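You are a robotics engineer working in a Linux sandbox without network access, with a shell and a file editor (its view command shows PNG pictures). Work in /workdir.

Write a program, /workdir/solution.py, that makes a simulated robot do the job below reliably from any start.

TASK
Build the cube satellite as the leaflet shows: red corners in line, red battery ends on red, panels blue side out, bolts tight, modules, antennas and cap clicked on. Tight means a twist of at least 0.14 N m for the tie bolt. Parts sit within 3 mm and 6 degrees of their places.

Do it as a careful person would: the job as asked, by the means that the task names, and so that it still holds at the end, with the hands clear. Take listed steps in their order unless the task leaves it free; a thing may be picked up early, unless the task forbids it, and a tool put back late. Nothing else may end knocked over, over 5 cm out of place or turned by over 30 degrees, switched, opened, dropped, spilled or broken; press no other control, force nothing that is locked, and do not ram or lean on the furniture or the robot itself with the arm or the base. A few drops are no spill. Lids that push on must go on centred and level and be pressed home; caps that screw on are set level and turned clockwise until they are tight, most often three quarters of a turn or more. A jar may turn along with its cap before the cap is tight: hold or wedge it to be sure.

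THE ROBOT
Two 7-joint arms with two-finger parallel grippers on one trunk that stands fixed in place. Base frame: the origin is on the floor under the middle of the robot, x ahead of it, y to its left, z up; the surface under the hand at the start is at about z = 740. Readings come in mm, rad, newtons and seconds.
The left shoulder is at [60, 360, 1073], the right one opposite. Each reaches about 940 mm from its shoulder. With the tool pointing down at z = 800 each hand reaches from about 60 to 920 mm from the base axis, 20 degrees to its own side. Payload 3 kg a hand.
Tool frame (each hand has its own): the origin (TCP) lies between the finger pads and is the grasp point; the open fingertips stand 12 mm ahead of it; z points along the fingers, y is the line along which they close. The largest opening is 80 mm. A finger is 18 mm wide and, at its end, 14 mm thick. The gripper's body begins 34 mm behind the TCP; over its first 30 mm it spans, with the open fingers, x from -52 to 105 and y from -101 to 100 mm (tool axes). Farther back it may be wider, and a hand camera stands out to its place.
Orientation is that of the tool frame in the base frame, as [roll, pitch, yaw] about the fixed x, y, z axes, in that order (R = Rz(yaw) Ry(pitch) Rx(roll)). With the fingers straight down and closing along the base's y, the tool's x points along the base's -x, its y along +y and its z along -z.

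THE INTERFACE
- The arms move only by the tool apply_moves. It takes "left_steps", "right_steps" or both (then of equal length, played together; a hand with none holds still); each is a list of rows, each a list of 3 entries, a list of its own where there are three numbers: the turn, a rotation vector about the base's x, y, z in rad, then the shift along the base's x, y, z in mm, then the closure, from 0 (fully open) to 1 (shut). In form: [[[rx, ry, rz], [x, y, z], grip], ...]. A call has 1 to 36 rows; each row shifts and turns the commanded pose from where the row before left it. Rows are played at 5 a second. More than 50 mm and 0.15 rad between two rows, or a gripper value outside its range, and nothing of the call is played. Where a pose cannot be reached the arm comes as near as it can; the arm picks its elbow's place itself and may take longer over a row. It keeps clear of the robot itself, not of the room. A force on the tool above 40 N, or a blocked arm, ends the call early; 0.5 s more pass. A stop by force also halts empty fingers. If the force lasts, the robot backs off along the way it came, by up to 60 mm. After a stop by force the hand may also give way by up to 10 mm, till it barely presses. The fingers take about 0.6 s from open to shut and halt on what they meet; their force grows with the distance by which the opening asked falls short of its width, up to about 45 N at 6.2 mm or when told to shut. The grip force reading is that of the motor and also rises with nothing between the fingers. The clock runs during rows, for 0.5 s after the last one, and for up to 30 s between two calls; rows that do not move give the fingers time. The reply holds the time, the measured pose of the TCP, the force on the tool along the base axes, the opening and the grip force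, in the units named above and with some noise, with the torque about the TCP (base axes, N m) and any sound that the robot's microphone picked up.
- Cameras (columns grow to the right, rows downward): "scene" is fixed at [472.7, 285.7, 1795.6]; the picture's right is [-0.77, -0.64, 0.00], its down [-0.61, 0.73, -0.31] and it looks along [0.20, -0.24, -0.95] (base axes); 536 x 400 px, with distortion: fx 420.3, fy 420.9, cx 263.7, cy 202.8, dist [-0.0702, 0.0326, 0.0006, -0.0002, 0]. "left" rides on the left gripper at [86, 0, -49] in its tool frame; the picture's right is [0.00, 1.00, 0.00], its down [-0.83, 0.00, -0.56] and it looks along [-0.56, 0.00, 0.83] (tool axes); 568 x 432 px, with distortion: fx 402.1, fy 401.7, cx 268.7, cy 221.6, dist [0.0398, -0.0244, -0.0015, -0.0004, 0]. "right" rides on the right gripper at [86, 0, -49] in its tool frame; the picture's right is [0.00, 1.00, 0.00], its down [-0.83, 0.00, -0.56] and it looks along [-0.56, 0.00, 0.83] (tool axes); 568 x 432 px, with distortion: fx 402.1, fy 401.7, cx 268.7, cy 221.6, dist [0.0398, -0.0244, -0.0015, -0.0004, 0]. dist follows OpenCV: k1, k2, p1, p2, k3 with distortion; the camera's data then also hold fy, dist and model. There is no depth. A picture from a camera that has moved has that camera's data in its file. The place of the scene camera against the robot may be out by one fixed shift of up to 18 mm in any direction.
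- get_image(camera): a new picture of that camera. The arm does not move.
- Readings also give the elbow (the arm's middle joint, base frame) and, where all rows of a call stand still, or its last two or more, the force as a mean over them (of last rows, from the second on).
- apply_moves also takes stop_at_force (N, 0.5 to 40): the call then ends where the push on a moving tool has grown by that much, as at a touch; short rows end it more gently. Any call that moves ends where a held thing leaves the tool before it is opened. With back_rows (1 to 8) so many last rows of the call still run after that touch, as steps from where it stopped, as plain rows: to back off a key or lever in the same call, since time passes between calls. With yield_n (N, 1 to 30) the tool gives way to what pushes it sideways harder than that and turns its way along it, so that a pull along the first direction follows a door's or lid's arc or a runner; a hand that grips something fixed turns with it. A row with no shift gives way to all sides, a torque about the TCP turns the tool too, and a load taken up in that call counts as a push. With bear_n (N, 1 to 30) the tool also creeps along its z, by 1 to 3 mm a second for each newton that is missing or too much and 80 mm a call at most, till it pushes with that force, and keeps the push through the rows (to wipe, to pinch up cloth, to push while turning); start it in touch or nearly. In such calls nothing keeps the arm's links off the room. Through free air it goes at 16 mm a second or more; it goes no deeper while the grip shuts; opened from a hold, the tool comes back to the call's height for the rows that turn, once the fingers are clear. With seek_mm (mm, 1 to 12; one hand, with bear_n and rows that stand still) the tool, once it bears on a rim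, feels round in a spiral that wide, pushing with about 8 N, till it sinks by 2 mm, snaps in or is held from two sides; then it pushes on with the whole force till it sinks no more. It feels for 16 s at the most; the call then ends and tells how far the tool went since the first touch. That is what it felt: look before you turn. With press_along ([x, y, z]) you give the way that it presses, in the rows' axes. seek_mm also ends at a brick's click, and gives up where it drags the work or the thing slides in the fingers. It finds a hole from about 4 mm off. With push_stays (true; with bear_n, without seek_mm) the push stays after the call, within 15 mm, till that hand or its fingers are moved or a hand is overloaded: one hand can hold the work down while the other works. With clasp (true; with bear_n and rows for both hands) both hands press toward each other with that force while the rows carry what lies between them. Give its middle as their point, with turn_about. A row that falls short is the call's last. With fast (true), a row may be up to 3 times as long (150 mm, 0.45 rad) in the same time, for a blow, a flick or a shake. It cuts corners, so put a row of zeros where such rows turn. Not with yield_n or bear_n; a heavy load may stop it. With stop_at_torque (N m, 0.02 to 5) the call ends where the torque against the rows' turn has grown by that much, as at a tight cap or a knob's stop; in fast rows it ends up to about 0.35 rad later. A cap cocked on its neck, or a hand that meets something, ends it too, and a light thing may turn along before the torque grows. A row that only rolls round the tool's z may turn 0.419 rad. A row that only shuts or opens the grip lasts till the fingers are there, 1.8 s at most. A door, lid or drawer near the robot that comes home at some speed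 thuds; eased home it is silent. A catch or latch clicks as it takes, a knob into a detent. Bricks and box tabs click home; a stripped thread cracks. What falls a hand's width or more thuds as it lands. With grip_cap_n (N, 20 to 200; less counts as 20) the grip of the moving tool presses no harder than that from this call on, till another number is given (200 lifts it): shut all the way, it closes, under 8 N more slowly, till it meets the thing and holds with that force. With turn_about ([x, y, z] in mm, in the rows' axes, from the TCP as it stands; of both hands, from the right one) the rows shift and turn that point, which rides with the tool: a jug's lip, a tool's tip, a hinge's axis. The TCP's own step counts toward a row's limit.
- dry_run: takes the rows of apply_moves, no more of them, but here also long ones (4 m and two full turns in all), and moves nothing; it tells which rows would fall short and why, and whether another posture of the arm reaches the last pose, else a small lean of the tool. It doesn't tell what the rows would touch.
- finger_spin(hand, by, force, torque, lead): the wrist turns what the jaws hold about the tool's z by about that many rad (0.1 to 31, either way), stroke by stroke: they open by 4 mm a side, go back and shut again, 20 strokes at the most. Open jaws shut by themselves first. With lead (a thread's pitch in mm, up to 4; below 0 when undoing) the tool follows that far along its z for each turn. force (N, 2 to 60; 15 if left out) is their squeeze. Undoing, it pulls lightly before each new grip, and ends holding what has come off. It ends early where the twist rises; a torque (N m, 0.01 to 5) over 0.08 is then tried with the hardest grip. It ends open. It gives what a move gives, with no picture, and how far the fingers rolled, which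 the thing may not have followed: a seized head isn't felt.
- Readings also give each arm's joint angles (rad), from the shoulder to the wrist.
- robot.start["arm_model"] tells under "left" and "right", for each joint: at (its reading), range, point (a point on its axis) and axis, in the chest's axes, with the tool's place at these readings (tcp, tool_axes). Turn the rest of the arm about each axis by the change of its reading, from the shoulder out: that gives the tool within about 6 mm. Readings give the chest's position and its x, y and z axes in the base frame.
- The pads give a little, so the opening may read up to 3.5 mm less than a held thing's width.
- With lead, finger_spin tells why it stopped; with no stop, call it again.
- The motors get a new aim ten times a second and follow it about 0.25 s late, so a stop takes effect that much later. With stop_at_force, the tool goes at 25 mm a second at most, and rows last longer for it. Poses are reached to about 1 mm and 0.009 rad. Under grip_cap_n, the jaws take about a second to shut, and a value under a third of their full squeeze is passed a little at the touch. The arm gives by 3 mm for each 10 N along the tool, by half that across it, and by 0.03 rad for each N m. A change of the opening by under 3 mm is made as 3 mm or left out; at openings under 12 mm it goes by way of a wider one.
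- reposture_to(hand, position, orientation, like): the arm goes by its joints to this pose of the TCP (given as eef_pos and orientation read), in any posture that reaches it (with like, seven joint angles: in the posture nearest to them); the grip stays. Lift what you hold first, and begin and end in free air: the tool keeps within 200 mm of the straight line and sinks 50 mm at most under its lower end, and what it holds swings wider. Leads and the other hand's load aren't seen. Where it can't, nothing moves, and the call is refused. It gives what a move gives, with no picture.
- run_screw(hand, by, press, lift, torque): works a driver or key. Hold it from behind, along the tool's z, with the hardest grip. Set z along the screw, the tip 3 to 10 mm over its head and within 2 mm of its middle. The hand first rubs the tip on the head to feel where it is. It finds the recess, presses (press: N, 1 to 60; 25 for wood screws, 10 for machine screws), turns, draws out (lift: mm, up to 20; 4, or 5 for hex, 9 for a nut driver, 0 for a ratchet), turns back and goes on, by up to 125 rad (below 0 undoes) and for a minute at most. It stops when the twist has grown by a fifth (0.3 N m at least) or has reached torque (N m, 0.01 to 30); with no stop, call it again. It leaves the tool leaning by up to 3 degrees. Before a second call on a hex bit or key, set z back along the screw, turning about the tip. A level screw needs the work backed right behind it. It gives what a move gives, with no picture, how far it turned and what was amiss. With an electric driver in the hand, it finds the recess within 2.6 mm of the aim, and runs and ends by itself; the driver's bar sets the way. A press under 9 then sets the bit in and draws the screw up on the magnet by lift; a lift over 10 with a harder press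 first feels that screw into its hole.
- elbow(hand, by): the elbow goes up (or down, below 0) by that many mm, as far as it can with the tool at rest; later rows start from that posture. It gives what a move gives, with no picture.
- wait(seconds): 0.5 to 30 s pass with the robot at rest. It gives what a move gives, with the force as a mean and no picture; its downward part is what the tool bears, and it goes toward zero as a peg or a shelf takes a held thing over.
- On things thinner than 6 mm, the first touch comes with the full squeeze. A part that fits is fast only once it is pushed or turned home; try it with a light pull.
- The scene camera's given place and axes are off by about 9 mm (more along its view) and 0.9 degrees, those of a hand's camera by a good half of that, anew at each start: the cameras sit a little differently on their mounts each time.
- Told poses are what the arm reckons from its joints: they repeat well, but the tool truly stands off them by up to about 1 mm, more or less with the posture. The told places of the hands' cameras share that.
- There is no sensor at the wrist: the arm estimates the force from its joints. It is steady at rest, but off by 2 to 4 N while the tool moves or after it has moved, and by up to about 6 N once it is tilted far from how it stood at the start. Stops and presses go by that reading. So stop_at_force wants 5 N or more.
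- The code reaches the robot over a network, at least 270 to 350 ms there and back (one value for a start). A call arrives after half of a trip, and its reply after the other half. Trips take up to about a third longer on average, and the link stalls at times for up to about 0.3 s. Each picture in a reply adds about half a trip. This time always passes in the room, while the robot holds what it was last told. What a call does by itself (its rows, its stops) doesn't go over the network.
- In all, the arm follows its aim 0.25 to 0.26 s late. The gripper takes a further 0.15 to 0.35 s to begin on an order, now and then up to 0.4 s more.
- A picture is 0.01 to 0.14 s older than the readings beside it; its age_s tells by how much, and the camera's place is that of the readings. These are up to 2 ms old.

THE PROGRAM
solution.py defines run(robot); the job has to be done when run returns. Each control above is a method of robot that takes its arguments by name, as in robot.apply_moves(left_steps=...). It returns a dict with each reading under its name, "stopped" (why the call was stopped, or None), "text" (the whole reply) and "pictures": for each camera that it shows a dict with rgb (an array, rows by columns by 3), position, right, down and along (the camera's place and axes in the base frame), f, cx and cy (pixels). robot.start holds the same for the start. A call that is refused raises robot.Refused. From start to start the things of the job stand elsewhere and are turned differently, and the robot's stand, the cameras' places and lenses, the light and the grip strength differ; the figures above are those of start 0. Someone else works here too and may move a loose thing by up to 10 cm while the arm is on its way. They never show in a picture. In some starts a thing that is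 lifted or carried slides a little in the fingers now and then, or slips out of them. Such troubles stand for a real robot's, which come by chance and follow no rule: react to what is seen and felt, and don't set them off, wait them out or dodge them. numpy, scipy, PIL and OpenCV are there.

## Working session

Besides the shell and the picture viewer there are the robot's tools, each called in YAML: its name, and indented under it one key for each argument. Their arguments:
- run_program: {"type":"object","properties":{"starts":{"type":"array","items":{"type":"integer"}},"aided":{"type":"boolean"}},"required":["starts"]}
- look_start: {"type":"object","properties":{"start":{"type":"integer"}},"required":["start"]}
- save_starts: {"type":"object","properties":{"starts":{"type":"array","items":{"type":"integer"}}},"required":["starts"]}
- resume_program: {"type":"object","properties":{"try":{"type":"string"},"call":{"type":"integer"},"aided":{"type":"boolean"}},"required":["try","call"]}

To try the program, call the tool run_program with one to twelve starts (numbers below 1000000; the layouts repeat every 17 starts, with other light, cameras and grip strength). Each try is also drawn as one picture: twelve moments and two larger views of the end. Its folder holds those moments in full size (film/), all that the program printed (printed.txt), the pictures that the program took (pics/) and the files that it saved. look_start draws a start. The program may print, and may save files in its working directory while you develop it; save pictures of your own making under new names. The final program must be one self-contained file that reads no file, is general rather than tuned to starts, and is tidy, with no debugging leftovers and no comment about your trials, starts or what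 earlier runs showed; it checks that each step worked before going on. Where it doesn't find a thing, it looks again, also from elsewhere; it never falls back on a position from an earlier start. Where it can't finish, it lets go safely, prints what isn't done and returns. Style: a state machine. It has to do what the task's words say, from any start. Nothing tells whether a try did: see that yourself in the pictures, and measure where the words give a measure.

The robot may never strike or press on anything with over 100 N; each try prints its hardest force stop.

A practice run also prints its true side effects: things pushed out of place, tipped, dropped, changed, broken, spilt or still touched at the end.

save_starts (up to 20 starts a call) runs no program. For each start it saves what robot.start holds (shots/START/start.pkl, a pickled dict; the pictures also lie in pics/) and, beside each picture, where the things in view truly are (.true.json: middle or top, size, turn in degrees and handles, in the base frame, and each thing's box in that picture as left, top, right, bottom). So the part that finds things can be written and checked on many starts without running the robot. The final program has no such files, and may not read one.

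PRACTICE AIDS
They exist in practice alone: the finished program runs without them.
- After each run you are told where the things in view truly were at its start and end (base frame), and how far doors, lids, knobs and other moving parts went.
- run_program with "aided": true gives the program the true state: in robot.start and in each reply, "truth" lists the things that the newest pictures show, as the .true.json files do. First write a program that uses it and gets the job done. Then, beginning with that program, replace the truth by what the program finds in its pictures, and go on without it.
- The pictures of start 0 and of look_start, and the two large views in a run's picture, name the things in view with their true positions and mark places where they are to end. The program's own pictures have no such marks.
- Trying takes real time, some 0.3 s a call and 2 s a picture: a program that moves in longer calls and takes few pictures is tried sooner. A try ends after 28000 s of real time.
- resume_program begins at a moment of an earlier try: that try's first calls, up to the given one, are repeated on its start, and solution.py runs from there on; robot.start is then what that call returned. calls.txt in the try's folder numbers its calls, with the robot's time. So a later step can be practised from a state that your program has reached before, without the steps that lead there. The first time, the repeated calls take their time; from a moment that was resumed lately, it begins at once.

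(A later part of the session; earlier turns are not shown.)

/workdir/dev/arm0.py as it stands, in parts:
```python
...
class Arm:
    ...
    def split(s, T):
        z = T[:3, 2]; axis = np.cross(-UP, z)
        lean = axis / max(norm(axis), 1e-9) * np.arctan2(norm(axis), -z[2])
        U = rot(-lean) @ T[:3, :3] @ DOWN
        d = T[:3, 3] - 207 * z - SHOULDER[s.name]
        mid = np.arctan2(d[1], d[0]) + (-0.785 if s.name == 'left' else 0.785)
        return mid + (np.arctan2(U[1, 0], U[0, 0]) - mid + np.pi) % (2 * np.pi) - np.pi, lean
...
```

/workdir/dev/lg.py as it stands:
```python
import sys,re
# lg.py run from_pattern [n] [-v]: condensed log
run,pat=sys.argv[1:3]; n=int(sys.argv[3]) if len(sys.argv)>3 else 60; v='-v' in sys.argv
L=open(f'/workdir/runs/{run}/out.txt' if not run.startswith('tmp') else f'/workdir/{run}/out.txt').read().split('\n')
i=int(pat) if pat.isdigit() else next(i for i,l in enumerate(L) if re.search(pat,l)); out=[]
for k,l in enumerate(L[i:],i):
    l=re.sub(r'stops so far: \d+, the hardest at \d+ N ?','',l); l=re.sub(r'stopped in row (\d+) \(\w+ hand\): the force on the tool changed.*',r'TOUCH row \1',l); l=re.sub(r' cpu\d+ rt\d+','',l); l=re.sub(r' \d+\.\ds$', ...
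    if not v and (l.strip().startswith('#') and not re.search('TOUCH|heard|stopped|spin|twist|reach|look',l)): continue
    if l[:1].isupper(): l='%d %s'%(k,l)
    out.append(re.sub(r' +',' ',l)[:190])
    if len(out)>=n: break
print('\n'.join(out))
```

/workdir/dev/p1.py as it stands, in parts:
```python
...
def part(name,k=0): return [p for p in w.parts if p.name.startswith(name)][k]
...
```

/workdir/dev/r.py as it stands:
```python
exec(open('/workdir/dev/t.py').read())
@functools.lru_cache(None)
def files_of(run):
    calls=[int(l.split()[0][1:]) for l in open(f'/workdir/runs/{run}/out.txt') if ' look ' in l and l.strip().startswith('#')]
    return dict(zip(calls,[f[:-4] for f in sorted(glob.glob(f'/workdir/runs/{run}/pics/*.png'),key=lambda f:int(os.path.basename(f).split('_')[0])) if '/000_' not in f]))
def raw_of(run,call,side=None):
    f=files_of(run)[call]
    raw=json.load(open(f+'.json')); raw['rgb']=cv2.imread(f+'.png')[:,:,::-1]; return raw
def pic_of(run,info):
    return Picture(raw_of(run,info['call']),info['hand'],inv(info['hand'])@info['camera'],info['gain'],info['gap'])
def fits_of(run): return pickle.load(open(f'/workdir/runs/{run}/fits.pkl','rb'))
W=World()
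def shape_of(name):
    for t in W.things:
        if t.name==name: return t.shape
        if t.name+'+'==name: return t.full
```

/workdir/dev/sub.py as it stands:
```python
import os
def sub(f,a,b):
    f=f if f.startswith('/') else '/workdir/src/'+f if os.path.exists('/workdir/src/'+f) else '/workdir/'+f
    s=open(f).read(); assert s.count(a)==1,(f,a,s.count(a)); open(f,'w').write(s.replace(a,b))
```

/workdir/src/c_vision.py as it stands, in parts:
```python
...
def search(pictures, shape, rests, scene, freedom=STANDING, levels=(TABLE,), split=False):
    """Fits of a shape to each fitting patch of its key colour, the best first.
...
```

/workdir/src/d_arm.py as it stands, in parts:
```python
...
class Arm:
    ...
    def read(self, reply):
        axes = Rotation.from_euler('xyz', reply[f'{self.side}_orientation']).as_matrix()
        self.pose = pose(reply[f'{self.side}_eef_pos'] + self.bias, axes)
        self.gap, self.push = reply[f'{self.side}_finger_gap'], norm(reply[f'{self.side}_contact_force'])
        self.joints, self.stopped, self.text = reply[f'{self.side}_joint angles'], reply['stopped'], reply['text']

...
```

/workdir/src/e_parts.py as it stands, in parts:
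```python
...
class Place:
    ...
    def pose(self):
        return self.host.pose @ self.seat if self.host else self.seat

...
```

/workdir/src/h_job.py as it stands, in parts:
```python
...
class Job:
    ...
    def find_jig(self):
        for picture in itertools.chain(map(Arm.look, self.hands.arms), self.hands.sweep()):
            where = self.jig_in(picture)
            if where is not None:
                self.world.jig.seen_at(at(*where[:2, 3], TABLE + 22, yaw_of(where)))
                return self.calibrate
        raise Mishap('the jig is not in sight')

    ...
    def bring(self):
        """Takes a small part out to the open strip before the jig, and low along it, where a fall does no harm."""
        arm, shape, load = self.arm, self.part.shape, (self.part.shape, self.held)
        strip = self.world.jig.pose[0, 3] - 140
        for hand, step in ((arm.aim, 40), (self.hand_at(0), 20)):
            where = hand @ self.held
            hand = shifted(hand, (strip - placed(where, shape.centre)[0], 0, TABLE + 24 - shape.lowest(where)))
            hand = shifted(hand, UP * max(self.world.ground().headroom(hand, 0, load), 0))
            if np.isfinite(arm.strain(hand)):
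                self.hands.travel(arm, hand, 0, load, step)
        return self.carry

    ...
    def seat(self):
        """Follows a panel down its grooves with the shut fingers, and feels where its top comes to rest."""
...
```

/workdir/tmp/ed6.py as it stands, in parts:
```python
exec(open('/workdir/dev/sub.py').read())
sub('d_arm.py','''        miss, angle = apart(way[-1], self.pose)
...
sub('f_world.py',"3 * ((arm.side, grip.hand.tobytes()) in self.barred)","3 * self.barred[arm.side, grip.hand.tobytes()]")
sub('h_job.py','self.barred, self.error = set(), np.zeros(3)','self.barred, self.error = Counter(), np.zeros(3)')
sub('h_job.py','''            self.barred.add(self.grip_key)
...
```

```bash
cd /workdir; cat > dev/dl.py <<'E'
"""dl.py RUNPREFIX: list of drops and what followed"""
import re,glob,sys
for f in sorted(glob.glob(f'/workdir/runs/{sys.argv[1]}_start*/out.txt')):
    L=open(f).read().split('\n'); last=None; print(f.split('/')[3])
    for i,l in enumerate(L):
        m=re.match(r'([A-Z_]+) t\d+.*tries \S+ (.*)',l)
        if m and m[1]!='RECOVER': last=m
        if 'MISHAP Slip' in l:
            forced='forced' in l; pos=re.search(r'\((.*?) y',L[i-1]) if forced else None
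            if not forced:
                for j in range(i,i-6,-1):
                    pos=pos or re.search(r'#\d+ \w n.*?\((.*?) y',L[j])
            out=''
            for j in range(i,min(i+400,len(L))):
                if 'rests' in L[j] or 'not in sight' in L[j]: out=re.sub(r'vs seat.*','',L[j]).strip()+' | '+L[j+1].strip()[:75]; break
            print('  ',i,'F' if forced else 'REAL',last[2],last[1],pos and pos[1],'thud' if any('thud' in x for x in L[i-3:i+6]) else '','->',out)
E
python3 dev/dl.py 036 | cut -c1-220
```

```text
036_start40
   975 F panel BRING 629.5 -215.4 768.6  -> rests (545.7 -216.8 741.1 y-31.7 t90.0) | truth [588.0, -218.0, 741.0] -90.0 90 mine [ 587.1 -216.9  741.1]
   1059 F panel BRING 690.4 -123.1 867.1 thud -> rests (961.6 22.6 781.2 y-178.8 t92.9) | truth [817.0, 100.0, 803.0] 90.0 0 mine [959.5  63.9 779.1]
   1527 F bolt BRING 637.3 -11.2 763.8  -> rests (641.9 -18.8 742.6 y-114.6 t85.9) | truth [591.0, 5.0, 747.0] -115.0 85 mine [591.2   4.5 746.6]
   1609 F bolt BRING 628.9 -7.2 762.8  -> rests (628.9 -14.8 742.7 y-162.2 t86.0) | truth [612.0, 38.0, 747.0] -18.0 85 mine [611.8  38.4 746.6]
   1709 F bolt BRING 630.8 57.8 763.4 thud -> rests (687.2 38.1 767.1 y155.4 t123.9) | truth [813.0, 57.0, 817.0] -172.0 0 mine [706.6  80.4 735.9]
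036_start41
   520 REAL orange module BRING 627.7 65.1 783.2  -> rests (633.0 16.6 739.9 y3.1 t0.1) | truth [634.0, 17.0, 750.0] -86.0 0 mine [633.   16.6 750.4]
   1050 F panel BRING 635.8 110.8 779.7  -> rests (613.3 117.5 741.1 y139.1 t90.0) | truth [587.0, 86.0, 741.0] 140.0 90 mine [586.4  86.  741.1]
   1344 F panel CARRY 767.6 16.0 852.2  -> rests (707.8 -71.3 741.7 y-0.1 t75.5) | truth [669.0, -64.0, 752.0] -99.0 76 mine [668.3 -64.3 752.1]
   1394 REAL panel BRING 623.9 -59.6 899.1  -> rests (1308.7 -341.6 741.0 y61.7 t90.1) | truth [817.0, 100.0, 803.0] 90.0 1 mine [1267.4 -344.9  741. ]
   1638 REAL top plate CARRY 800.8 217.1 880.2  -> rests (807.3 244.1 739.9 y-8.9 t0.2) | truth [807.0, 244.0, 751.0] -99.0 0 mine [807.3 244.1 750.3]
   1715 F bolt BRING 639.4 17.8 764.2 thud -> rests (779.2 -31.7 810.5 y6.0 t98.1) | truth [730.0, -94.0, 800.0] -90.0 1 mine [784.9 -86.8 802.7]
   2225 REAL antenna BRING 630.7 48.9 833.6  -> rests (620.6 45.1 746.8 y-173.6 t90.2) | snap 942
036_start42
   612 F panel CARRY 822.4 -202.3 774.4  -> rests (752.4 -237.4 745.9 y-3.6 t80.8) | truth [782.0, -209.0, 753.0] 132.0 100 mine [ 781.9 -209.1  752.5]
036_start43
   662 F panel CARRY 819.2 -190.8 805.7  -> rests (735.8 -243.7 751.3 y-44.9 t87.0) | truth [771.0, -221.0, 753.0] 122.0 93 mine [ 770.4 -221.2  753.6]
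   967 F bolt CARRY 790.5 56.2 863.1 thud -> rests (950.0 29.0 823.0 y-99.9 t132.9) | truth [910.0, 36.0, 784.0] -111.0 132 mine [909.6  36.1 784.8]
   1010 F bolt BRING 629.4 55.9 764.0  -> rests (629.6 39.0 742.8 y157.8 t86.1) | truth [651.0, 91.0, 747.0] -19.0 85 mine [650.7  90.8 746.6]
036_start44
   623 F panel CARRY 818.0 -133.8 773.0  -> rests (833.2 -141.3 767.4 y-0.1 t109.3) | truth [795.0, -140.0, 754.0] -90.0 71 mine [ 794.1 -141.2  753.8]
   1021 F bolt BRING 653.8 -95.8 763.4 thud -> rests (701.2 34.2 730.3 y-122.3 t22.0) | truth [730.0, -138.0, 800.0] -90.0 1 mine [681.4  27.4 782.2]
036_start45
   269 REAL cell RELEASE 609.2 -71.4 764.8  -> rests (610.4 -72.1 755.3 y-0.5 t88.9) | truth [610.0, -71.0, 755.0] -90.0 0 mine [610.4 -71.8 755.3]
   590 F panel CARRY 821.1 -215.7 772.8  -> rests (822.4 -207.9 752.8 y-179.4 t15.2) | truth [822.0, -218.0, 793.0] 90.0 15 mine [ 823.1 -218.7  792.8]
   689 F panel CARRY 769.5 -7.7 865.8 thud -> rests (1027.5 -41.6 774.8 y161.3 t85.5) | truth [868.0, -124.0, 785.0] -90.0 2 mine [1016.1  -81.3  778. ]
   900 F panel CARRY 650.8 -82.8 780.0  -> rests (629.4 -107.7 749.8 y85.6 t90.8) | truth [669.0, -113.0, 750.0] -99.0 92 mine [ 670.3 -113.7  749.3]
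   1241 F bolt BRING 630.8 -62.3 763.4  -> rests (613.4 -87.2 742.8 y162.6 t86.0) | truth [630.0, -33.0, 749.0] 164.0 89 mine [630.  -33.9 746.6]
   1364 F bolt BRING 627.6 33.4 763.5  -> rests (624.3 24.4 742.5 y70.8 t85.9) | truth [676.0, 7.0, 747.0] 72.0 85 mine [677.1   6.  746.5]
036_start46
   587 F panel BRING 642.2 -199.6 765.5  -> rests (556.7 -233.9 760.4 y50.6 t101.8) | truth [593.0, -217.0, 752.0] -64.0 78 mine [ 593.4 -216.7  751.9]
   943 F bolt BRING 629.0 -71.9 763.4  -> rests (635.8 -86.9 742.8 y-167.2 t86.0) | truth [622.0, -32.0, 749.0] -163.0 89 mine [623.4 -32.4 746.6]
   1071 F bolt BRING 680.8 -182.1 795.9  -> rests (683.5 -182.7 742.6 y-73.7 t85.9) | truth [630.0, -198.0, 747.0] -74.0 85 mine [ 629.9 -198.4  746.6]
036_start47
   539 F panel BRING 680.3 -14.0 801.2  -> rests (670.8 7.6 743.1 y91.6 t81.4) | truth [650.0, -29.0, 750.0] -30.0 81 mine [649.7 -27.5 749.3]
   628 F panel CARRY 818.8 -215.3 773.2  -> rests (820.8 -228.0 833.3 y-0.7 t164.5) | truth [822.0, -218.0, 793.0] -91.0 15 mine [ 819.9 -217.   793.4]
   979 F bolt BRING 667.0 -180.4 780.0  -> rests (673.8 -180.7 742.6 y-79.4 t86.0) | truth [620.0, -192.0, 747.0] -80.0 85 mine [ 618.9 -191.   746.5]
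036_start48
   1353 F bolt CARRY 725.8 55.8 869.8  -> rests (1088.1 -192.5 742.6 y-126.3 t85.9) | truth [730.0, -182.0, 800.0] -90.0 1 mine [1043.1 -159.4  746.7]
036_start49
   330 REAL green deck CARRY 744.8 327.7 805.9  -> rests (731.6 361.1 760.3 y-40.1 t17.0) | truth [731.0, 366.0, 776.0] -133.0 17 mine [731.6 365.7 775.6]
   643 REAL panel BRING 628.3 -141.9 839.3  -> rests (638.6 -179.0 741.1 y44.9 t90.0) | truth [598.0, -175.0, 741.0] 85.0 90 mine [ 597.3 -175.3  741.1]
   1123 REAL bolt BRING 630.6 -49.2 878.0 thud -> rests (711.7 -52.7 749.5 y1.2 t95.0) | truth [727.0, 57.0, 817.0] 120.0 0 mine [ 712.9 -108.5  744.7]
   1639 REAL antenna CARRY 725.3 100.4 925.6 thud -> rests (676.2 99.6 742.9 y56.6 t46.6) | snap 656
036_start50
   567 F panel CARRY 819.8 -154.4 835.1  -> rests (756.7 -189.1 740.2 y0.6 t70.7) | truth [796.0, -189.0, 754.0] -90.0 70 mine [ 795.8 -188.9  753.9]
   713 F panel CARRY 637.6 53.0 795.1  -> rests (632.6 136.6 741.2 y110.2 t90.1) | truth [632.0, 95.0, 741.0] 0.0 90 mine [632.2  95.2 741.1]
   752 F panel CARRY 708.6 -16.3 852.8 thud -> rests (694.0 -72.4 765.4 y-0.8 t89.6) | truth [694.0, -114.0, 766.0] 180.0 90 mine [ 693.8 -113.8  765.7]
   1431 F bolt BRING 632.1 -76.1 763.7  -> rests (635.6 -93.5 742.6 y-131.4 t86.0) | truth [594.0, -57.0, 749.0] -126.0 89 mine [593.7 -56.5 746.5]
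036_start51
   590 F panel BRING 660.0 -168.3 771.2  -> rests (630.5 -192.1 740.9 y69.5 t89.8) | truth [604.0, -224.0, 741.0] -40.0 90 mine [ 603.9 -223.9  741. ]
   1120 F bolt BRING 631.2 -160.2 763.3  -> rests (630.6 -168.3 742.7 y-49.9 t86.0) | truth [588.0, -205.0, 747.0] -53.0 85 mine [ 587.9 -204.3  746.6]
```

```bash
cd /workdir; cat > tmp/e.py <<'E'
exec(open('/workdir/dev/sub.py').read())
sub('h_job.py','''        strip = self.world.jig.pose[0, 3] - 140
''','''        strip = self.world.jig.pose[0, 3] - (108 if self.part.name == 'bolt' else 140)  # A bolt topples far.
''')
E
python3 tmp/e.py; python3 dev/lg.py 036_start48 1345 45 | cut -c1-150; tail -40 runs/036_start48/printed.txt | cut -c1-200 | tail -8
```

```text
 held (728.3 -136.2 751.9 y0.2 t0.4) in hand [-4.98 -0. 55.4 ] feeler 0
1346 BRING t1295 tries 0 bolt
1349 CARRY t1303 tries 0 bolt
 FORCED DROP (725.8 55.8 869.8 y149.7 t0.2)
 !! MISHAP Slip forced
1354 RECOVER t1308 tries 1 bolt
 snap 605
1357 CHOOSE t1309 tries 1 bolt
1358 LOCATE t1309 tries 1 bolt
 #607 look r (685.1 37.2 913.0 y32 l4)
 #609 look r (723.6 34.0 918.2 y97 l12)
 #611 look r (691.0 84.8 912.2 y-33 l4)
 [403] search bolt (731.9 -131.8 742.6 y-179.0 t86.0) e0.46 c1.00 n113
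 [403] search bolt (731.2 -131.8 742.7 y-179.4 t86.0) e0.43 c1.00 n113
 [404] track bolt (734.4 95.5 735.2 y-119.8 t27.5) e0.46 c0.58 n222 d[27.1 6.7 -4.2]
 [406] track bolt (734.3 93.2 737.4 y-127.1 t27.2) e0.44 c0.56 n232 d[26.9 4.4 -2. ]
 [408] search bolt (730.6 -132.3 755.1 y-178.6 t95.2) e0.55 c0.99 n113
 [408] search bolt (721.5 -130.8 771.2 y177.3 t98.6) e0.51 c0.96 n116
 [409] track bolt (875.6 61.0 804.5 y112.6 t121.6) e0.65 c0.41 n20 d[ 0.2 1.1 -0. ]
 [411] search bolt (732.4 -131.7 742.7 y-178.8 t86.0) e0.44 c1.00 n113
 [411] search bolt (731.2 -131.8 742.7 y-179.4 t86.0) e0.43 c1.00 n113
 [412] track bolt (932.4 99.4 743.3 y0.9 t85.2) e0.70 c0.50 n30 d[-1.4 0.2 0.7]
 [414] track bolt (930.1 110.4 743.6 y0.4 t84.6) e0.74 c0.50 n31 d[-2.1 0.3 0.8]
 [416] track bolt (971.3 98.4 742.0 y12.4 t84.9) e0.67 c0.50 n39 d[-1.8 -0.5 -0.8]
 [418] search bolt (763.5 153.0 818.2 y2.3 t112.8) e0.75 c0.80 n24
 [418] search bolt (763.0 155.9 810.9 y-3.6 t111.7) e1.00 c0.78 n19
 [419] track bolt (766.1 154.5 815.3 y4.4 t115.0) e1.00 c0.86 n18 d[ 2.6 1.5 -2.9]
 [421] track bolt (768.8 156.4 810.1 y-2.4 t112.7) e1.00 c0.79 n16 d[ 5.9 0.5 -0.8]
 #613 look r (594.3 -145.9 959.9 y21 l10)
 [423] search bolt (732.0 43.5 771.9 y116.2 t106.6) e0.89 c0.50 n45
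 [423] search bolt (824.6 -0.8 765.1 y-132.7 t123.0) e0.67 c0.50 n24
 #615 look r (739.7 11.0 908.3 y28 l4)
 #617 look r (792.0 -51.1 869.4 y93 l-12)
 #619 look r (699.4 110.5 904.0 y-37 l-12)
 [424] search bolt (1088.1 -192.5 742.6 y-126.3 t85.9) e0.64 c0.96 n107
 [424] search bolt (714.7 -130.9 742.7 y171.4 t85.9) e0.47 c1.00 n93
 [425] track bolt (1091.6 -194.7 743.0 y-126.1 t87.1) e0.62 c0.91 n111 d[ 3.4 -2.2 0.3]
 rests (1088.1 -192.5 742.6 y-126.3 t85.9) vs seat [ 317. -216.1 -66.3] 85.9 fast False
 truth [730.0, -182.0, 800.0] -90.0 1 mine [1043.1 -159.4 746.7]
 snap 619
1397 CHOOSE t1371 tries 1 bolt
1398 MAKE_ROOM t1371 tries 1 bolt
 plan bolt (728.7 -182.2 743.9 y-0.0 t0.1) right cost 0.4 w 19.4 pick (729.0 -182.3 855.3 y-0 l6) put (725.9 56.9 888.3 y150 l6) to (726.2 56.7 757.0 
1400 APPROACH t1371 tries 1 bolt
 #622 look r (729.2 -182.3 900.7 y-0 l6)
Stopped: the panel does not go in
Stopped: no grip takes the bolt to its place
The satellite is built.
t2085 rt5288 blocked {'orange': 2, 'panel': 66} | mishaps {'green deck:the green deck is not where it was': 1, 'panel:the panel does not go in': 2, 'SKIPPED panel': 1, 'bolt:forced': 1, 'bolt:the hand
```

```bash
cd /workdir; python3 dev/lg.py 036_start45 688 30 | cut -c1-150;  python3 dev/lg.py 036_start41 1392 40 | cut -c1-150; cat src/g_hands.py
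```

```text
 FORCED DROP (769.5 -7.7 865.8 y153.2 t29.6)
 !! MISHAP Slip forced
690 RECOVER t674 tries 1 panel
 snap 297
693 CHOOSE t676 tries 1 panel
694 LOCATE t676 tries 1 panel
 #299 look r (717.3 -31.6 914.2 y27 l4)
 #301 look r (752.6 -29.2 916.9 y92 l12)
 #303 look r (737.4 -3.6 917.1 y-38 l12)
 [243] search panel (734.0 18.2 741.3 y-67.9 t90.1) e0.53 c1.00 n362
 [243] search panel (845.9 -161.8 741.2 y82.1 t90.1) e0.73 c0.50 n215
 [244] track panel (698.6 82.5 738.8 y3.6 t12.2) e0.40 c0.91 n706 d[-16.6 6.9 -1.2]
 [246] track panel (903.4 -87.7 737.0 y92.8 t2.7) e0.48 c0.50 n93 d[ 1.8 -0.4 -3. ]
 [248] track panel (774.9 -106.9 739.8 y46.1 t87.7) e0.46 c0.50 n110 d[ 0.8 -0.7 -1.3]
 [250] search panel (958.5 -17.5 764.1 y-15.0 t87.2) e1.00 c0.50 n59
 [250] search panel (777.6 130.5 750.0 y-135.0 t80.5) e0.59 c1.00 n228
 [251] track panel (956.4 -17.1 765.4 y-15.0 t86.5) e1.00 c0.50 n58 d[-2.1 0.4 1.3]
 [253] track panel (811.8 -37.9 739.7 y-83.0 t74.1) e0.79 c0.50 n404 d[ 0. -0. -0.1]
 [255] track panel (799.7 40.9 762.5 y-82.8 t105.9) e0.79 c0.50 n404 d[ 0. 0. -0.]
 [257] search panel (734.0 18.2 741.3 y-67.9 t90.1) e0.53 c1.00 n362
 [257] search panel (733.5 18.2 741.1 y-146.1 t90.1) e0.51 c1.00 n366
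 [258] track panel (826.6 103.9 740.6 y-176.2 t0.2) e0.62 c0.50 n48 d[-0.7 -0.1 0.7]
 [260] track panel (698.6 82.5 738.8 y3.6 t12.2) e0.40 c0.91 n706 d[-16.6 6.9 -1.2]
 [262] track panel (768.9 -8.9 740.7 y-84.9 t89.8) e0.57 c0.50 n289 d[ 0. 0.8 -0.4]
 [264] search panel (846.7 -161.9 741.1 y70.3 t90.7) e0.89 c0.50 n103
 [264] search panel (846.3 -161.8 742.7 y110.3 t91.8) e0.81 c0.50 n123
 [265] track panel (799.7 40.8 762.5 y-82.8 t105.9) e0.78 c0.50 n404 d[-0. -0.1 0.1]
 [267] track panel (799.7 40.9 762.5 y-82.9 t105.9) e0.78 c0.50 n404 d[-0. -0. 0.1]
 [269] track panel (811.8 -37.8 739.8 y-83.0 t74.1) e0.78 c0.50 n404 d[-0. 0. 0.]
 #305 look r (603.7 -149.7 959.9 y21 l10)
1392 BRING t1256 tries 1 panel
 #630 l n9 (623.9 -59.6 899.1 y171 l33) gap 56.0 gf 0 F [-3, 1, -2] stopped in row 5 (left hand): the held thing left the tool; the commanded pose is 
 !! MISHAP Slip stopped in row 5 (left hand): the held thing left the tool; the commanded pose is now the measured one
1395 RECOVER t1258 tries 2 panel
 snap 631
1398 CHOOSE t1260 tries 2 panel
1399 LOCATE t1260 tries 2 panel
 #633 look l (636.3 -57.7 924.2 y-36 l12)
 #635 look l (638.9 -78.3 924.4 y29 l12)
 #637 look l (653.3 -45.5 924.5 y-101 l12)
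 [293] search panel (732.7 105.5 741.1 y5.4 t90.0) e0.74 c0.50 n141
 [293] search panel (732.4 105.7 741.1 y-62.5 t90.0) e0.70 c0.50 n135
 [294] track panel (507.8 34.5 744.2 y-68.6 t91.7) e0.63 c0.50 n207 d[ 0.3 -0.3 3. ]
 [296] track panel (505.7 34.8 745.3 y8.6 t88.0) e0.59 c0.50 n160 d[-1.8 -0. 4.2]
 [298] track panel (542.9 -73.6 742.5 y-5.0 t88.8) e0.60 c0.50 n258 d[0.4 0.5 1.3]
 [300] search panel (703.7 -279.9 748.1 y163.5 t31.0) e0.84 c0.50 n57
 [300] search panel (697.6 69.6 747.6 y-3.6 t47.1) e0.82 c0.50 n61
 [301] track panel (703.9 -279.2 748.1 y163.9 t30.5) e0.79 c0.50 n56 d[ 0.2 0.7 -0. ]
 [303] track panel (698.1 75.0 746.3 y-3.2 t47.6) e0.84 c0.50 n56 d[ 0.5 5.4 -1.3]
 [305] track panel (594.9 -99.1 754.7 y69.0 t90.9) e0.82 c0.50 n398 d[0. 0. 0.1]
 [307] search panel (732.7 105.5 741.1 y5.4 t90.0) e0.74 c0.50 n141
 [307] search panel (780.0 58.2 741.1 y-28.8 t89.9) e0.72 c0.50 n148
 [308] track panel (507.9 34.5 744.2 y-69.3 t91.7) e0.63 c0.50 n207 d[ 0.3 -0.3 3.1]
 [310] track panel (507.8 34.4 744.3 y-51.9 t91.4) e0.62 c0.50 n207 d[ 0.3 -0.3 3.2]
 [312] track panel (507.8 34.5 744.2 y-68.6 t91.7) e0.63 c0.50 n207 d[ 0.3 -0.3 3. ]
 [314] search panel (658.2 -45.8 753.5 y71.2 t89.2) e0.82 c0.50 n398
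 [314] search panel (594.9 -99.1 754.7 y70.3 t90.8) e0.82 c0.50 n398
 [315] track panel (658.2 -45.7 753.5 y68.4 t89.1) e0.81 c0.50 n398 d[ 0. 0. -0.]
 [317] track panel (595.0 -99.1 754.8 y68.0 t90.9) e0.82 c0.50 n398 d[0. 0. 0.1]
 [319] track panel (658.2 -45.7 753.4 y68.9 t89.1) e0.82 c0.50 n398 d[-0. 0. 0.]
 #639 look l (598.3 147.4 966.6 y-21 l10)
 [321] search panel (664.7 -114.8 737.4 y-34.9 t86.3) e0.91 c0.50 n65
 [321] search panel (717.6 -88.1 742.4 y0.5 t34.0) e0.86 c0.50 n36
 #641 look l (658.0 -65.8 935.9 y-35 l4)
 #643 look l (679.3 -99.3 940.4 y30 l12)
 #645 look l (694.8 -67.4 941.3 y-100 l12)
 [322] search panel (720.9 95.5 740.1 y-6.3 t0.1) e0.49 c0.99 n111
 [322] search panel (845.4 -79.2 741.1 y78.0 t89.9) e0.73 c0.50 n84
 [323] track panel (698.2 50.8 738.6 y6.1 t0.5) e0.37 c0.96 n550 d[ 0.3 0.5 -1.4]
 [325] track panel (811.8 -244.8 740.0 y-174.8 t20.1) e0.63 c0.50 n49 d[-2.2 -8.3 0. ]
# ------------------------------------------------------ moving and looking

class Hands:
    """Both arms. One works at a time, while the other waits at its side."""

    def __init__(self, robot, world):
        self.world = world
        self.arms = [Arm(robot, 'left'), Arm(robot, 'right')]

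    def park(self, arm):
        if not arm.parked:
            arm.move(*self.world.ground().route(arm, arm.home, None))
            arm.parked = True

    def take_turn(self, arm):
        for other in self.arms:
            if other is not arm:
                self.park(other)
        self.arm = arm

    def travel(self, arm, goal, opening, load=None, step=40):
        self.take_turn(arm)
        arm.parked, arm.opening = False, opening
        ground = self.world.ground()
        if arm.is_wound_up() and not load:
            arm.move(*ground.route(arm, tool(*(arm.shoulder + (540, 0, -20))), None))
            arm.unwind()
        arm.move(*ground.route(arm, goal, load), step=step)

    def view(self, arm, target, distance, side, lean):
        """A picture of a point from about the wished view, or None where the arm cannot get there."""
        ground, (x, y, _) = self.world.ground(), target - arm.shoulder
        for farther, flatter in sorted(itertools.product(range(5), range(6)), key=sum):
            hand = tool(yaw=np.degrees(np.arctan2(y, x)) + side, lean=lean - 8 * flatter)
            hand = shifted(hand, target - placed(hand @ arm.mount, (0, 0, distance + 25 * farther)))
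            if arm.slack(hand) > 12 and arm.strain(hand) < 4 and ground.hand_lift(hand, OPEN, 20, 20) < 0:
                self.travel(arm, hand, OPEN)
                return arm.look()
        return None

    def views_of(self, target, distance, sides=(0, 65, -65)):
        """Yields pictures of a point from several sides."""
        arm = min(self.arms, key=lambda arm: norm(target - arm.shoulder) + 100 * arm.parked)
        for side in sides:
            picture = self.view(arm, target, distance, side, 12)
            if picture:
                yield picture

    def sweep(self):
        """Yields pictures of the whole table, each round from another side."""
        near = ((650, 130), (650, 370), (840, 370), (840, 130))
        wide = ((620, 20), (620, 260), (620, 500), (820, 520), (900, 280), (820, 20))
        for side, spots in ((0, near), (50, wide), (-50, wide)):
            for arm in sorted(self.arms, key=lambda arm: arm.parked):
                for x, y in spots:
                    picture = self.view(arm, np.array([x, arm.sign * y, TABLE]), 310, -side * arm.sign, 10)
                    if picture:
                        yield picture
```

```bash
cd /workdir; python3 - <<'E'
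import re,glob
for f in sorted(glob.glob('runs/03[2-6]_start*/out.txt')):
    st=None; seen=set()
    for l in open(f):
        if l[:1].isupper(): st=l.split()[0]
        m=re.search(r'track panel \((\S+) (\S+) (\S+) y\S+ t(\S+)\) e(\S+) c(\S+) n(\d+)',l)
        if m and st=='LOCATE' and float(m[6])<0.56 and int(m[7])>200 and float(m[5])>0.66:
            k=(round(float(m[1])/15),round(float(m[2])/15))
            if k not in seen: seen.add(k); print(f[5:17],m.groups())
E
python3 -c "
exec(open('/workdir/dev/r.py').read())
print([(p.name,len(p.shape.edge),p.shape.sure,round(p.shape.radius)) for p in W.parts])"
```

```text
032_start29/ ('1332.2', '193.4', '739.7', '8.3', '0.77', '0.50', '368')
033_start106 ('717.1', '-150.1', '741.2', '45.5', '0.67', '0.50', '400')
033_start106 ('698.0', '118.0', '744.8', '39.8', '0.68', '0.50', '246')
034_start101 ('667.3', '-165.4', '740.8', '90.4', '0.95', '0.50', '400')
034_start101 ('636.8', '-191.4', '740.8', '90.4', '0.95', '0.50', '374')
035_start113 ('1004.6', '-172.5', '741.1', '90.1', '0.75', '0.50', '218')
035_start113 ('1018.3', '-90.9', '741.2', '90.2', '0.77', '0.50', '214')
035_start118 ('624.2', '-191.7', '740.7', '90.2', '0.95', '0.50', '400')
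036_start40/ ('545.7', '-216.7', '740.4', '89.7', '0.96', '0.50', '365')
036_start40/ ('707.9', '-218.2', '745.6', '89.5', '0.67', '0.50', '205')
036_start40/ ('531.1', '-424.2', '762.5', '88.9', '0.69', '0.50', '319')
036_start41/ ('595.3', '195.8', '741.9', '89.0', '0.90', '0.50', '335')
036_start41/ ('707.8', '-71.3', '741.7', '75.5', '0.91', '0.50', '284')
036_start41/ ('594.9', '-99.1', '754.7', '90.9', '0.82', '0.50', '398')
036_start41/ ('658.2', '-45.7', '753.5', '89.1', '0.81', '0.50', '398')
036_start44/ ('1027.5', '-115.8', '739.3', '88.6', '0.84', '0.50', '255')
036_start44/ ('1027.6', '-115.9', '739.5', '88.6', '0.85', '0.50', '256')
036_start45/ ('1056.7', '-144.7', '743.0', '91.0', '0.76', '0.50', '276')
036_start45/ ('1005.0', '-173.2', '741.4', '89.3', '0.72', '0.50', '293')
036_start45/ ('989.8', '-171.4', '769.8', '96.8', '0.69', '0.50', '235')
036_start45/ ('822.4', '-207.9', '752.8', '15.2', '0.87', '0.50', '322')
036_start45/ ('811.8', '-37.9', '739.7', '74.1', '0.79', '0.50', '404')
036_start45/ ('799.7', '40.9', '762.5', '105.9', '0.79', '0.50', '404')
036_start45/ ('727.8', '-108.5', '730.2', '67.7', '0.74', '0.50', '242')
036_start45/ ('1016.1', '-93.3', '743.9', '90.1', '0.68', '0.50', '300')
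036_start46/ ('556.7', '-233.9', '760.3', '101.8', '0.89', '0.50', '402')
036_start47/ ('670.8', '7.6', '743.1', '81.3', '0.89', '0.50', '427')
036_start48/ ('586.8', '-69.0', '725.2', '77.5', '0.73', '0.50', '251')
036_start49/ ('960.6', '-19.8', '775.9', '85.8', '0.71', '0.50', '387')
036_start49/ ('671.2', '-70.2', '737.6', '88.8', '0.87', '0.50', '289')
036_start51/ ('630.5', '-192.2', '739.2', '89.2', '0.83', '0.50', '373')
036_start51/ ('577.4', '-255.7', '740.3', '90.8', '0.83', '0.50', '373')
036_start51/ ('650.0', '96.7', '740.7', '90.3', '0.86', '0.50', '396')
036_start51/ ('597.4', '88.7', '740.6', '90.0', '0.95', '0.50', '397')
[('yellow deck', 1212, 1.0, 72), ('green deck', 1038, 1.0, 72), ('blue deck', 1038, 1.0, 72), ('top plate', 512, 1.0, 71), ('orange module', 210, 1.0, 20), ('purple module', 210, 1.0, 20), ('cell', 144, 1.0, 34), ('cell', 144, 1.0, 34), ('panel', 424, 1.1, 55), ('panel', 424, 1.1, 55), ('panel', 424, 1.1, 55), ('panel', 424, 1.1, 55), ('bolt', 165, 1.0, 57), ('bolt', 165, 1.0, 57), ('bolt', 165, 1.0, 57), ('bolt', 165, 1.0, 57), ('cap', 149, 1.15, 23), ('antenna', 188, 1.0, 39), ('antenna', 188, 1.0, 39)]
```

```bash
cd /workdir; python3 dev/lg.py 036_start49 1630 70 | grep -v " search \| look " | cut -c1-170 | head -48; grep -n "did not arrive" -B4 runs/036_start50/out.txt | cut -c1-220 | head -24
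```

```text
 held (730.1 -244.2 752.5 y179.7 t0.1) in hand [-1.46 -0. 11.79] feeler 0
1634 BRING t2064 tries 0 antenna
1637 CARRY t2074 tries 0 antenna
 #649 r n9 (725.3 100.4 925.6 y-150 l12) gap 0.0 gf 31 F [-1, 0, 0] heard: thud stopped in row 8 (right hand): the held thing left the tool; the commanded pose is now the
 !! MISHAP Slip stopped in row 8 (right hand): the held thing left the tool; the commanded pose is now the measured one
1640 RECOVER t2077 tries 1 antenna
 snap 650
1643 CHOOSE t2078 tries 1 antenna
1644 LOCATE t2078 tries 1 antenna
 [714] track antenna (676.2 99.5 742.9 y0.6 t46.6) e0.79 c0.93 n354 d[-0. -0. 0.]
 rests (676.2 99.6 742.9 y56.6 t46.6) vs seat [ -33.8 -15.8 -121.1] 46.6 fast False
 snap 656
1657 CHOOSE t2094 tries 1 antenna
1658 MAKE_ROOM t2094 tries 1 antenna
1659 DRAG t2094 tries 1 antenna
 #659 l n14 f6 (678.1 90.8 774.6 y-0 l-30) gap 0.0 gf 34 F [0, 1, 3] q [ 0.8 0.8 -0.4 2. -0.1 -0.1 0.7] TOUCH row 11
 dragged to [656.09 109.24 769.19]
1666 LOCATE t2124 tries 2 antenna
 [718] track antenna (675.4 99.4 744.5 y107.0 t47.0) e0.76 c0.88 n386 d[-0. 0. -0.]
 rests (675.5 99.4 744.5 y56.5 t47.0) fast False
 snap 667
1680 CHOOSE t2137 tries 2 antenna
1681 MAKE_ROOM t2137 tries 2 antenna
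1682 DRAG t2137 tries 2 antenna
 #669 l n13 f6 (677.7 92.1 774.5 y-0 l-30) gap 0.0 gf 34 F [1, 1, 4] q [ 0.8 0.8 -0.4 2. -0.1 -0.1 0.7] TOUCH row 9
 dragged to [655.48 108.95 770.6 ]
1688 LOCATE t2157 tries 3 antenna
 [722] track antenna (675.5 99.6 744.9 y-20.9 t49.5) e0.76 c0.89 n374 d[-0.1 0.1 -0. ]
 rests (675.6 99.5 744.9 y56.6 t47.5) fast False
 snap 677
1702 CHOOSE t2170 tries 3 antenna
1703 MAKE_ROOM t2170 tries 3 antenna
1704 DRAG t2170 tries 3 antenna
 #679 l n14 f6 (678.9 91.8 775.4 y-0 l-30) gap 0.0 gf 34 F [2, 2, 3] q [ 0.8 0.8 -0.4 2. -0.1 -0.1 0.6] TOUCH row 10
 dragged to [655.86 109.02 770.76]
1710 LOCATE t2190 tries 4 antenna
 [726] track antenna (675.4 98.9 744.7 y48.5 t47.5) e0.76 c0.87 n383 d[0. 0. 0.]
 rests (675.4 98.9 744.7 y57.1 t47.5) fast False
 snap 687
1724 CHOOSE t2203 tries 4 antenna
1725 MAKE_ROOM t2203 tries 4 antenna
1726 DRAG t2203 tries 4 antenna
 #689 l n13 f6 (677.9 91.2 774.5 y0 l-30) gap 0.0 gf 30 F [2, 1, 4] q [ 0.8 0.8 -0.4 2. -0. -0.1 0.6] TOUCH row 11
836-      #362 l n28 (673.3 -132.3 788.1 y15 l-30) gap 0.0 gf 0 F [0, 0, 0] q [ 0.2  1.3  1.   1.2 -1.7  1.1  1.7] stops so far: 2, the hardest at 40 N
837-      #363 l n13 f6 (674.9 -132.3 771.0 y15 l-31) gap 0.0 gf 0 F [-1, 0, 1] q [ 0.2  1.4  1.   1.2 -1.7  1.1  1.7] stops so far: 2, the hardest at 40 N stopped in row 10 (left hand): the force on the tool changed by 
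838-      #364 l n15 (588.0 -181.5 755.4 y15 l-30) gap 0.1 gf 1 F [8, 8, 10] q [ 0.3  1.3  0.9  1.3 -1.7  1.2  1.9] stops so far: 2, the hardest at 40 N
839-      #365 l n6 (583.1 -184.2 795.3 y15 l-30) gap 0.0 gf 0 F [0, 1, -2] stops so far: 2, the hardest at 40 N
840:  !! MISHAP Mishap the hand did not arrive
--
869-      #375 l n29 (675.6 -116.1 790.9 y15 l-15) gap 0.0 gf 0 F [-1, 1, 1] q [ 0.1  1.3  1.   1.2 -1.4  1.1  1.5] stops so far: 2, the hardest at 40 N
870-      #376 l n14 f6 (676.2 -115.3 773.4 y15 l-16) gap 0.0 gf 0 F [-1, 1, 3] q [ 0.1  1.4  1.   1.1 -1.4  1.1  1.5] stops so far: 2, the hardest at 40 N stopped in row 11 (left hand): the force on the tool changed by 
871-      #377 l n14 (588.0 -167.0 754.5 y15 l-16) gap 0.1 gf 0 F [4, 2, 9] q [ 0.2  1.3  0.9  1.3 -1.4  1.1  1.7] stops so far: 2, the hardest at 40 N
872-      #378 l n6 (585.2 -167.9 794.1 y15 l-15) gap 0.0 gf 0 F [0, 0, 1] stops so far: 2, the hardest at 40 N
873:  !! MISHAP Mishap the hand did not arrive
--
902-      #388 l n28 (672.7 -134.5 788.4 y15 l-30) gap 0.0 gf 0 F [0, 2, 1] q [ 0.2  1.3  0.9  1.2 -1.6  1.1  1.7] stops so far: 2, the hardest at 40 N
903-      #389 l n13 f6 (674.4 -135.4 770.2 y15 l-30) gap 0.0 gf 0 F [0, 1, 2] q [ 0.2  1.3  0.9  1.2 -1.7  1.1  1.7] stops so far: 2, the hardest at 40 N stopped in row 11 (left hand): the force on the tool changed by a
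904-      #390 l n15 (588.3 -184.1 755.7 y15 l-30) gap 0.3 gf 1 F [7, 6, 11] q [ 0.3  1.3  0.9  1.3 -1.6  1.1  1.9] stops so far: 2, the hardest at 40 N
905-      #391 l n6 (582.9 -187.0 795.7 y15 l-30) gap 0.0 gf 0 F [-1, 1, 0] stops so far: 2, the hardest at 40 N
906:  !! MISHAP Mishap the hand did not arrive
--
963-      #413 l n28 (676.1 -114.7 791.4 y15 l-15) gap 0.0 gf 0 F [0, 1, 0] q [ 0.1  1.3  0.9  1.2 -1.3  1.1  1.5] stops so far: 3, the hardest at 40 N
964-      #414 l n13 f6 (676.7 -115.7 773.6 y15 l-15) gap 0.1 gf 0 F [0, 1, 2] q [ 0.2  1.3  0.9  1.1 -1.3  1.1  1.5] stops so far: 3, the hardest at 40 N stopped in row 10 (left hand): the force on the tool changed by a
965-      #415 l n14 (590.3 -166.0 754.5 y15 l-15) gap 0.1 gf 0 F [7, 5, 8] q [ 0.2  1.3  0.9  1.3 -1.3  1.   1.7] stops so far: 3, the hardest at 40 N
966-      #416 l n6 (585.5 -167.8 794.9 y15 l-15) gap 0.0 gf 0 F [0, 1, 0] stops so far: 3, the hardest at 40 N
967:  !! MISHAP Mishap the hand did not arrive
--
```

```bash
cd /workdir; cat src/d_arm.py
```

```text
# -------------------------------------------------------------------- arms

OPEN = 80.0
PALM = Body([box(21, 101, (-110, -34)), box((-52, 0), 17, (-82, -45)), box((0, 112), 18, (-85, -42)),
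             rod(0, 0, 46, (-207, -110)), rod(0, 0, 65, (-280, -150))])
TABLE_COLOUR = np.array([1, 0.97, 0.91])


class Mishap(Exception):
    """A step did not go as planned."""


class Slip(Mishap):
    """The part has left the fingers."""


class Arm:
    """One arm with its fingers and its camera."""

    def __init__(self, robot, side):
        self.robot, self.side = robot, side
        self.sign = 1 if side == 'left' else -1
        self.shoulder = np.add(robot.start['chest position'], robot.start['arm_model'][side]['point'][0])
        self.home = tool(*(self.shoulder + (575, 190 * self.sign, -70)))
        self.mount, self.bias = MOUNT, np.zeros(3)
        self.read(robot.start)
        self.aim, self.opening, self.first_joints = self.pose, OPEN, self.joints
        self.parked = self.clicked = False
        gain = TABLE_COLOUR / np.median(robot.start['pictures'][side]['rgb'].reshape(-1, 3), axis=0).clip(1)
        self.gain = gain / gain.mean()

    def read(self, reply):
        axes = Rotation.from_euler('xyz', reply[f'{self.side}_orientation']).as_matrix()
        self.pose = pose(reply[f'{self.side}_eef_pos'] + self.bias, axes)
        self.gap, self.push = reply[f'{self.side}_finger_gap'], norm(reply[f'{self.side}_contact_force'])
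        self.joints, self.stopped, self.text = reply[f'{self.side}_joint angles'], reply['stopped'], reply['text']

    def call(self, control, **arguments):
        try:
            self.read(getattr(self.robot, control)(**arguments))
        except self.robot.Refused as refusal:
            raise Mishap(f'{control} was refused: {refusal}') from refusal
        self.clicked |= bool(re.search('heard.*(snap|click)', self.text))

    def correct_by(self, shift):
        """Adds a shift to all readings of the hand's place from now on."""
        self.bias, self.pose, self.aim = self.bias + shift, shifted(self.pose, shift), shifted(self.aim, shift)

    def look(self):
        raw = self.robot.get_image(camera=self.side)['pictures'][self.side]
        return Picture(raw, self.pose, self.mount, self.gain, self.gap)

    def slack(self, hands):
        """How many mm of reach are left at these poses of the hand."""
        along = hands[..., :3, 2]
        wrist = hands[..., :3, 3] - 207 * along - self.shoulder
        axial = (wrist * along).sum(-1)
        return 719 - np.hypot(axial, norm(wrist - axial[..., None] * along, axis=-1) - 88)

    def roll(self, hands):
        """The hand's yaw as the wrist can take it, and how far that is from the middle of its range."""
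        wrist = hands[..., :3, 3] - 207 * hands[..., :3, 2] - self.shoulder
        middle = np.degrees(np.arctan2(wrist[..., 1], wrist[..., 0])) - 45 * self.sign
        yaw = np.degrees(np.arctan2(-hands[..., 1, 0] - hands[..., 0, 1], hands[..., 1, 1] - hands[..., 0, 0]))
        roll = (yaw - middle + 180) % 360 - 180
        return middle + roll, roll

    def strain(self, hands, rise=0.0):
        """How awkward these poses are, also when raised; endless where they are out of reach."""
        slack = np.minimum(self.slack(hands), self.slack(shifted(hands, UP * rise)))
        yaw, roll = self.roll(hands)
        lean = 180 - tilt_of(hands)
        strain = ((lean / 30) ** 2 + np.maximum(20 - slack, 0) / 10 + np.maximum(abs(roll) - 135, 0) / 25
                  + 0.15 * (1 - np.cos(np.radians(yaw))))
        return np.where((slack > 5) & (abs(roll) < 163) & (lean < 55), strain, np.inf)

    def between(self, a, b, step, angle=0.14):
        """Evenly spaced poses after a and up to b."""
        ends = []
        for hand in (a, b):
            yaw = self.roll(hand)[0]
            lean = turn_of(hand[:3, :3] @ tool(yaw=yaw)[:3, :3].T)
            ends.append(np.r_[hand[:3, 3], lean, yaw])
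        change = ends[1] - ends[0]
        turns = norm(change[3:6]) + abs(np.radians(change[6]))
        count = int(np.ceil(max(norm(change[:3]) / step, turns / angle, 1)))
        return [pose(mix[:3], turn(mix[3:6]) @ tool(yaw=mix[6])[:3, :3])
                for mix in np.linspace(*ends, count + 1)[1:]]

    def rows(self, way, step, angle=0.145):
        poses = [self.aim]
        for goal in way:
            poses += self.between(poses[-1], goal, step, angle)
        return [[turn_of(b[:3, :3] @ a[:3, :3].T).tolist(), (b[:3, 3] - a[:3, 3]).tolist(), 1 - self.opening / OPEN]
                for a, b in zip(poses, poses[1:])]

    def reaches(self, *way):
        rows = self.rows(way, 250, 0.7)
        try:
            return 'fall short' not in self.robot.dry_run(**{f'{self.side}_steps': rows})['text']
        except self.robot.Refused:
            return True

    def move(self, *way, step=40, force=None):
        """Goes through the poses. With a force it may end at a touch, and tells whether it did."""
        rows = self.rows(way + way[-1:], step)
        options = {'stop_at_force': force} if force else {}
        for first in range(0, len(rows), 36):
            self.call('apply_moves', **{f'{self.side}_steps': rows[first:first + 36]}, **options)
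            if self.stopped:
                self.aim = self.pose
                if 'left the tool' in self.stopped:
                    raise Slip(self.stopped)
                if force and 'force' in self.stopped:
                    return True
                raise Mishap(self.stopped)
        miss, angle = apart(way[-1], self.pose)
        if self.push > 9 or force and miss > 2.5 and 'out of reach' not in self.text:
            self.aim = way[-1]
            if force:
                return True
        else:
            self.aim = self.pose if miss > 2.5 else halfway(way[-1], self.pose)
        if miss > 6 or angle > 4:
            raise Mishap('the hand did not arrive')
        return False

    def is_wound_up(self):
        """Whether the shoulder's joints have run far round, so that they may come to their ends."""
        return abs(self.joints[1]) > 0.3 and max(abs(self.joints[0]), abs(self.joints[2])) > 1.9

    def unwind(self):
        """Takes a posture like the first one, with the hand where it is."""
        angles = Rotation.from_matrix(self.aim[:3, :3]).as_euler('xyz')
        self.call('reposture_to', hand=self.side, position=(self.aim[:3, 3] - self.bias).tolist(),
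                  orientation=angles.tolist(), like=list(self.first_joints))
        self.aim = self.pose

    def rise(self, by, step=25):
        self.move(shifted(self.aim, UP * by), step=step)

    def wipe(self, shift, force):
        """Moves sideways while it bears down on what it touches."""
        rows = self.rows([shifted(self.aim, shift)], 7.5)
        self.call('apply_moves', **{f'{self.side}_steps': rows}, bear_n=force, press_along=[0, 0, -1])
        self.aim = self.pose

    def jaws(self, opening):
        self.opening = opening
        self.call('apply_moves', **{f'{self.side}_steps': [[[0, 0, 0], [0, 0, 0], 1 - opening / OPEN]] * 3})
        if self.stopped:
            self.aim = self.pose

    def spin(self, by, torque, pitch):
        """Turns a bolt clockwise with the fingers. Tells how far, and the twist that it met."""
        self.call('finger_spin', hand=self.side, by=by, force=15, torque=torque, lead=pitch)
        self.aim, self.opening = self.pose, min(self.gap, OPEN)
        rolled, twist = (float(found[1]) if found else 0.0 for found in (
            re.search(r'rolled: (-?[\d.]+)', self.text), re.search(r'at about ([\d.]+) N m', self.text)))
        return rolled, torque if 'rose to the torque' in self.text else twist
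```

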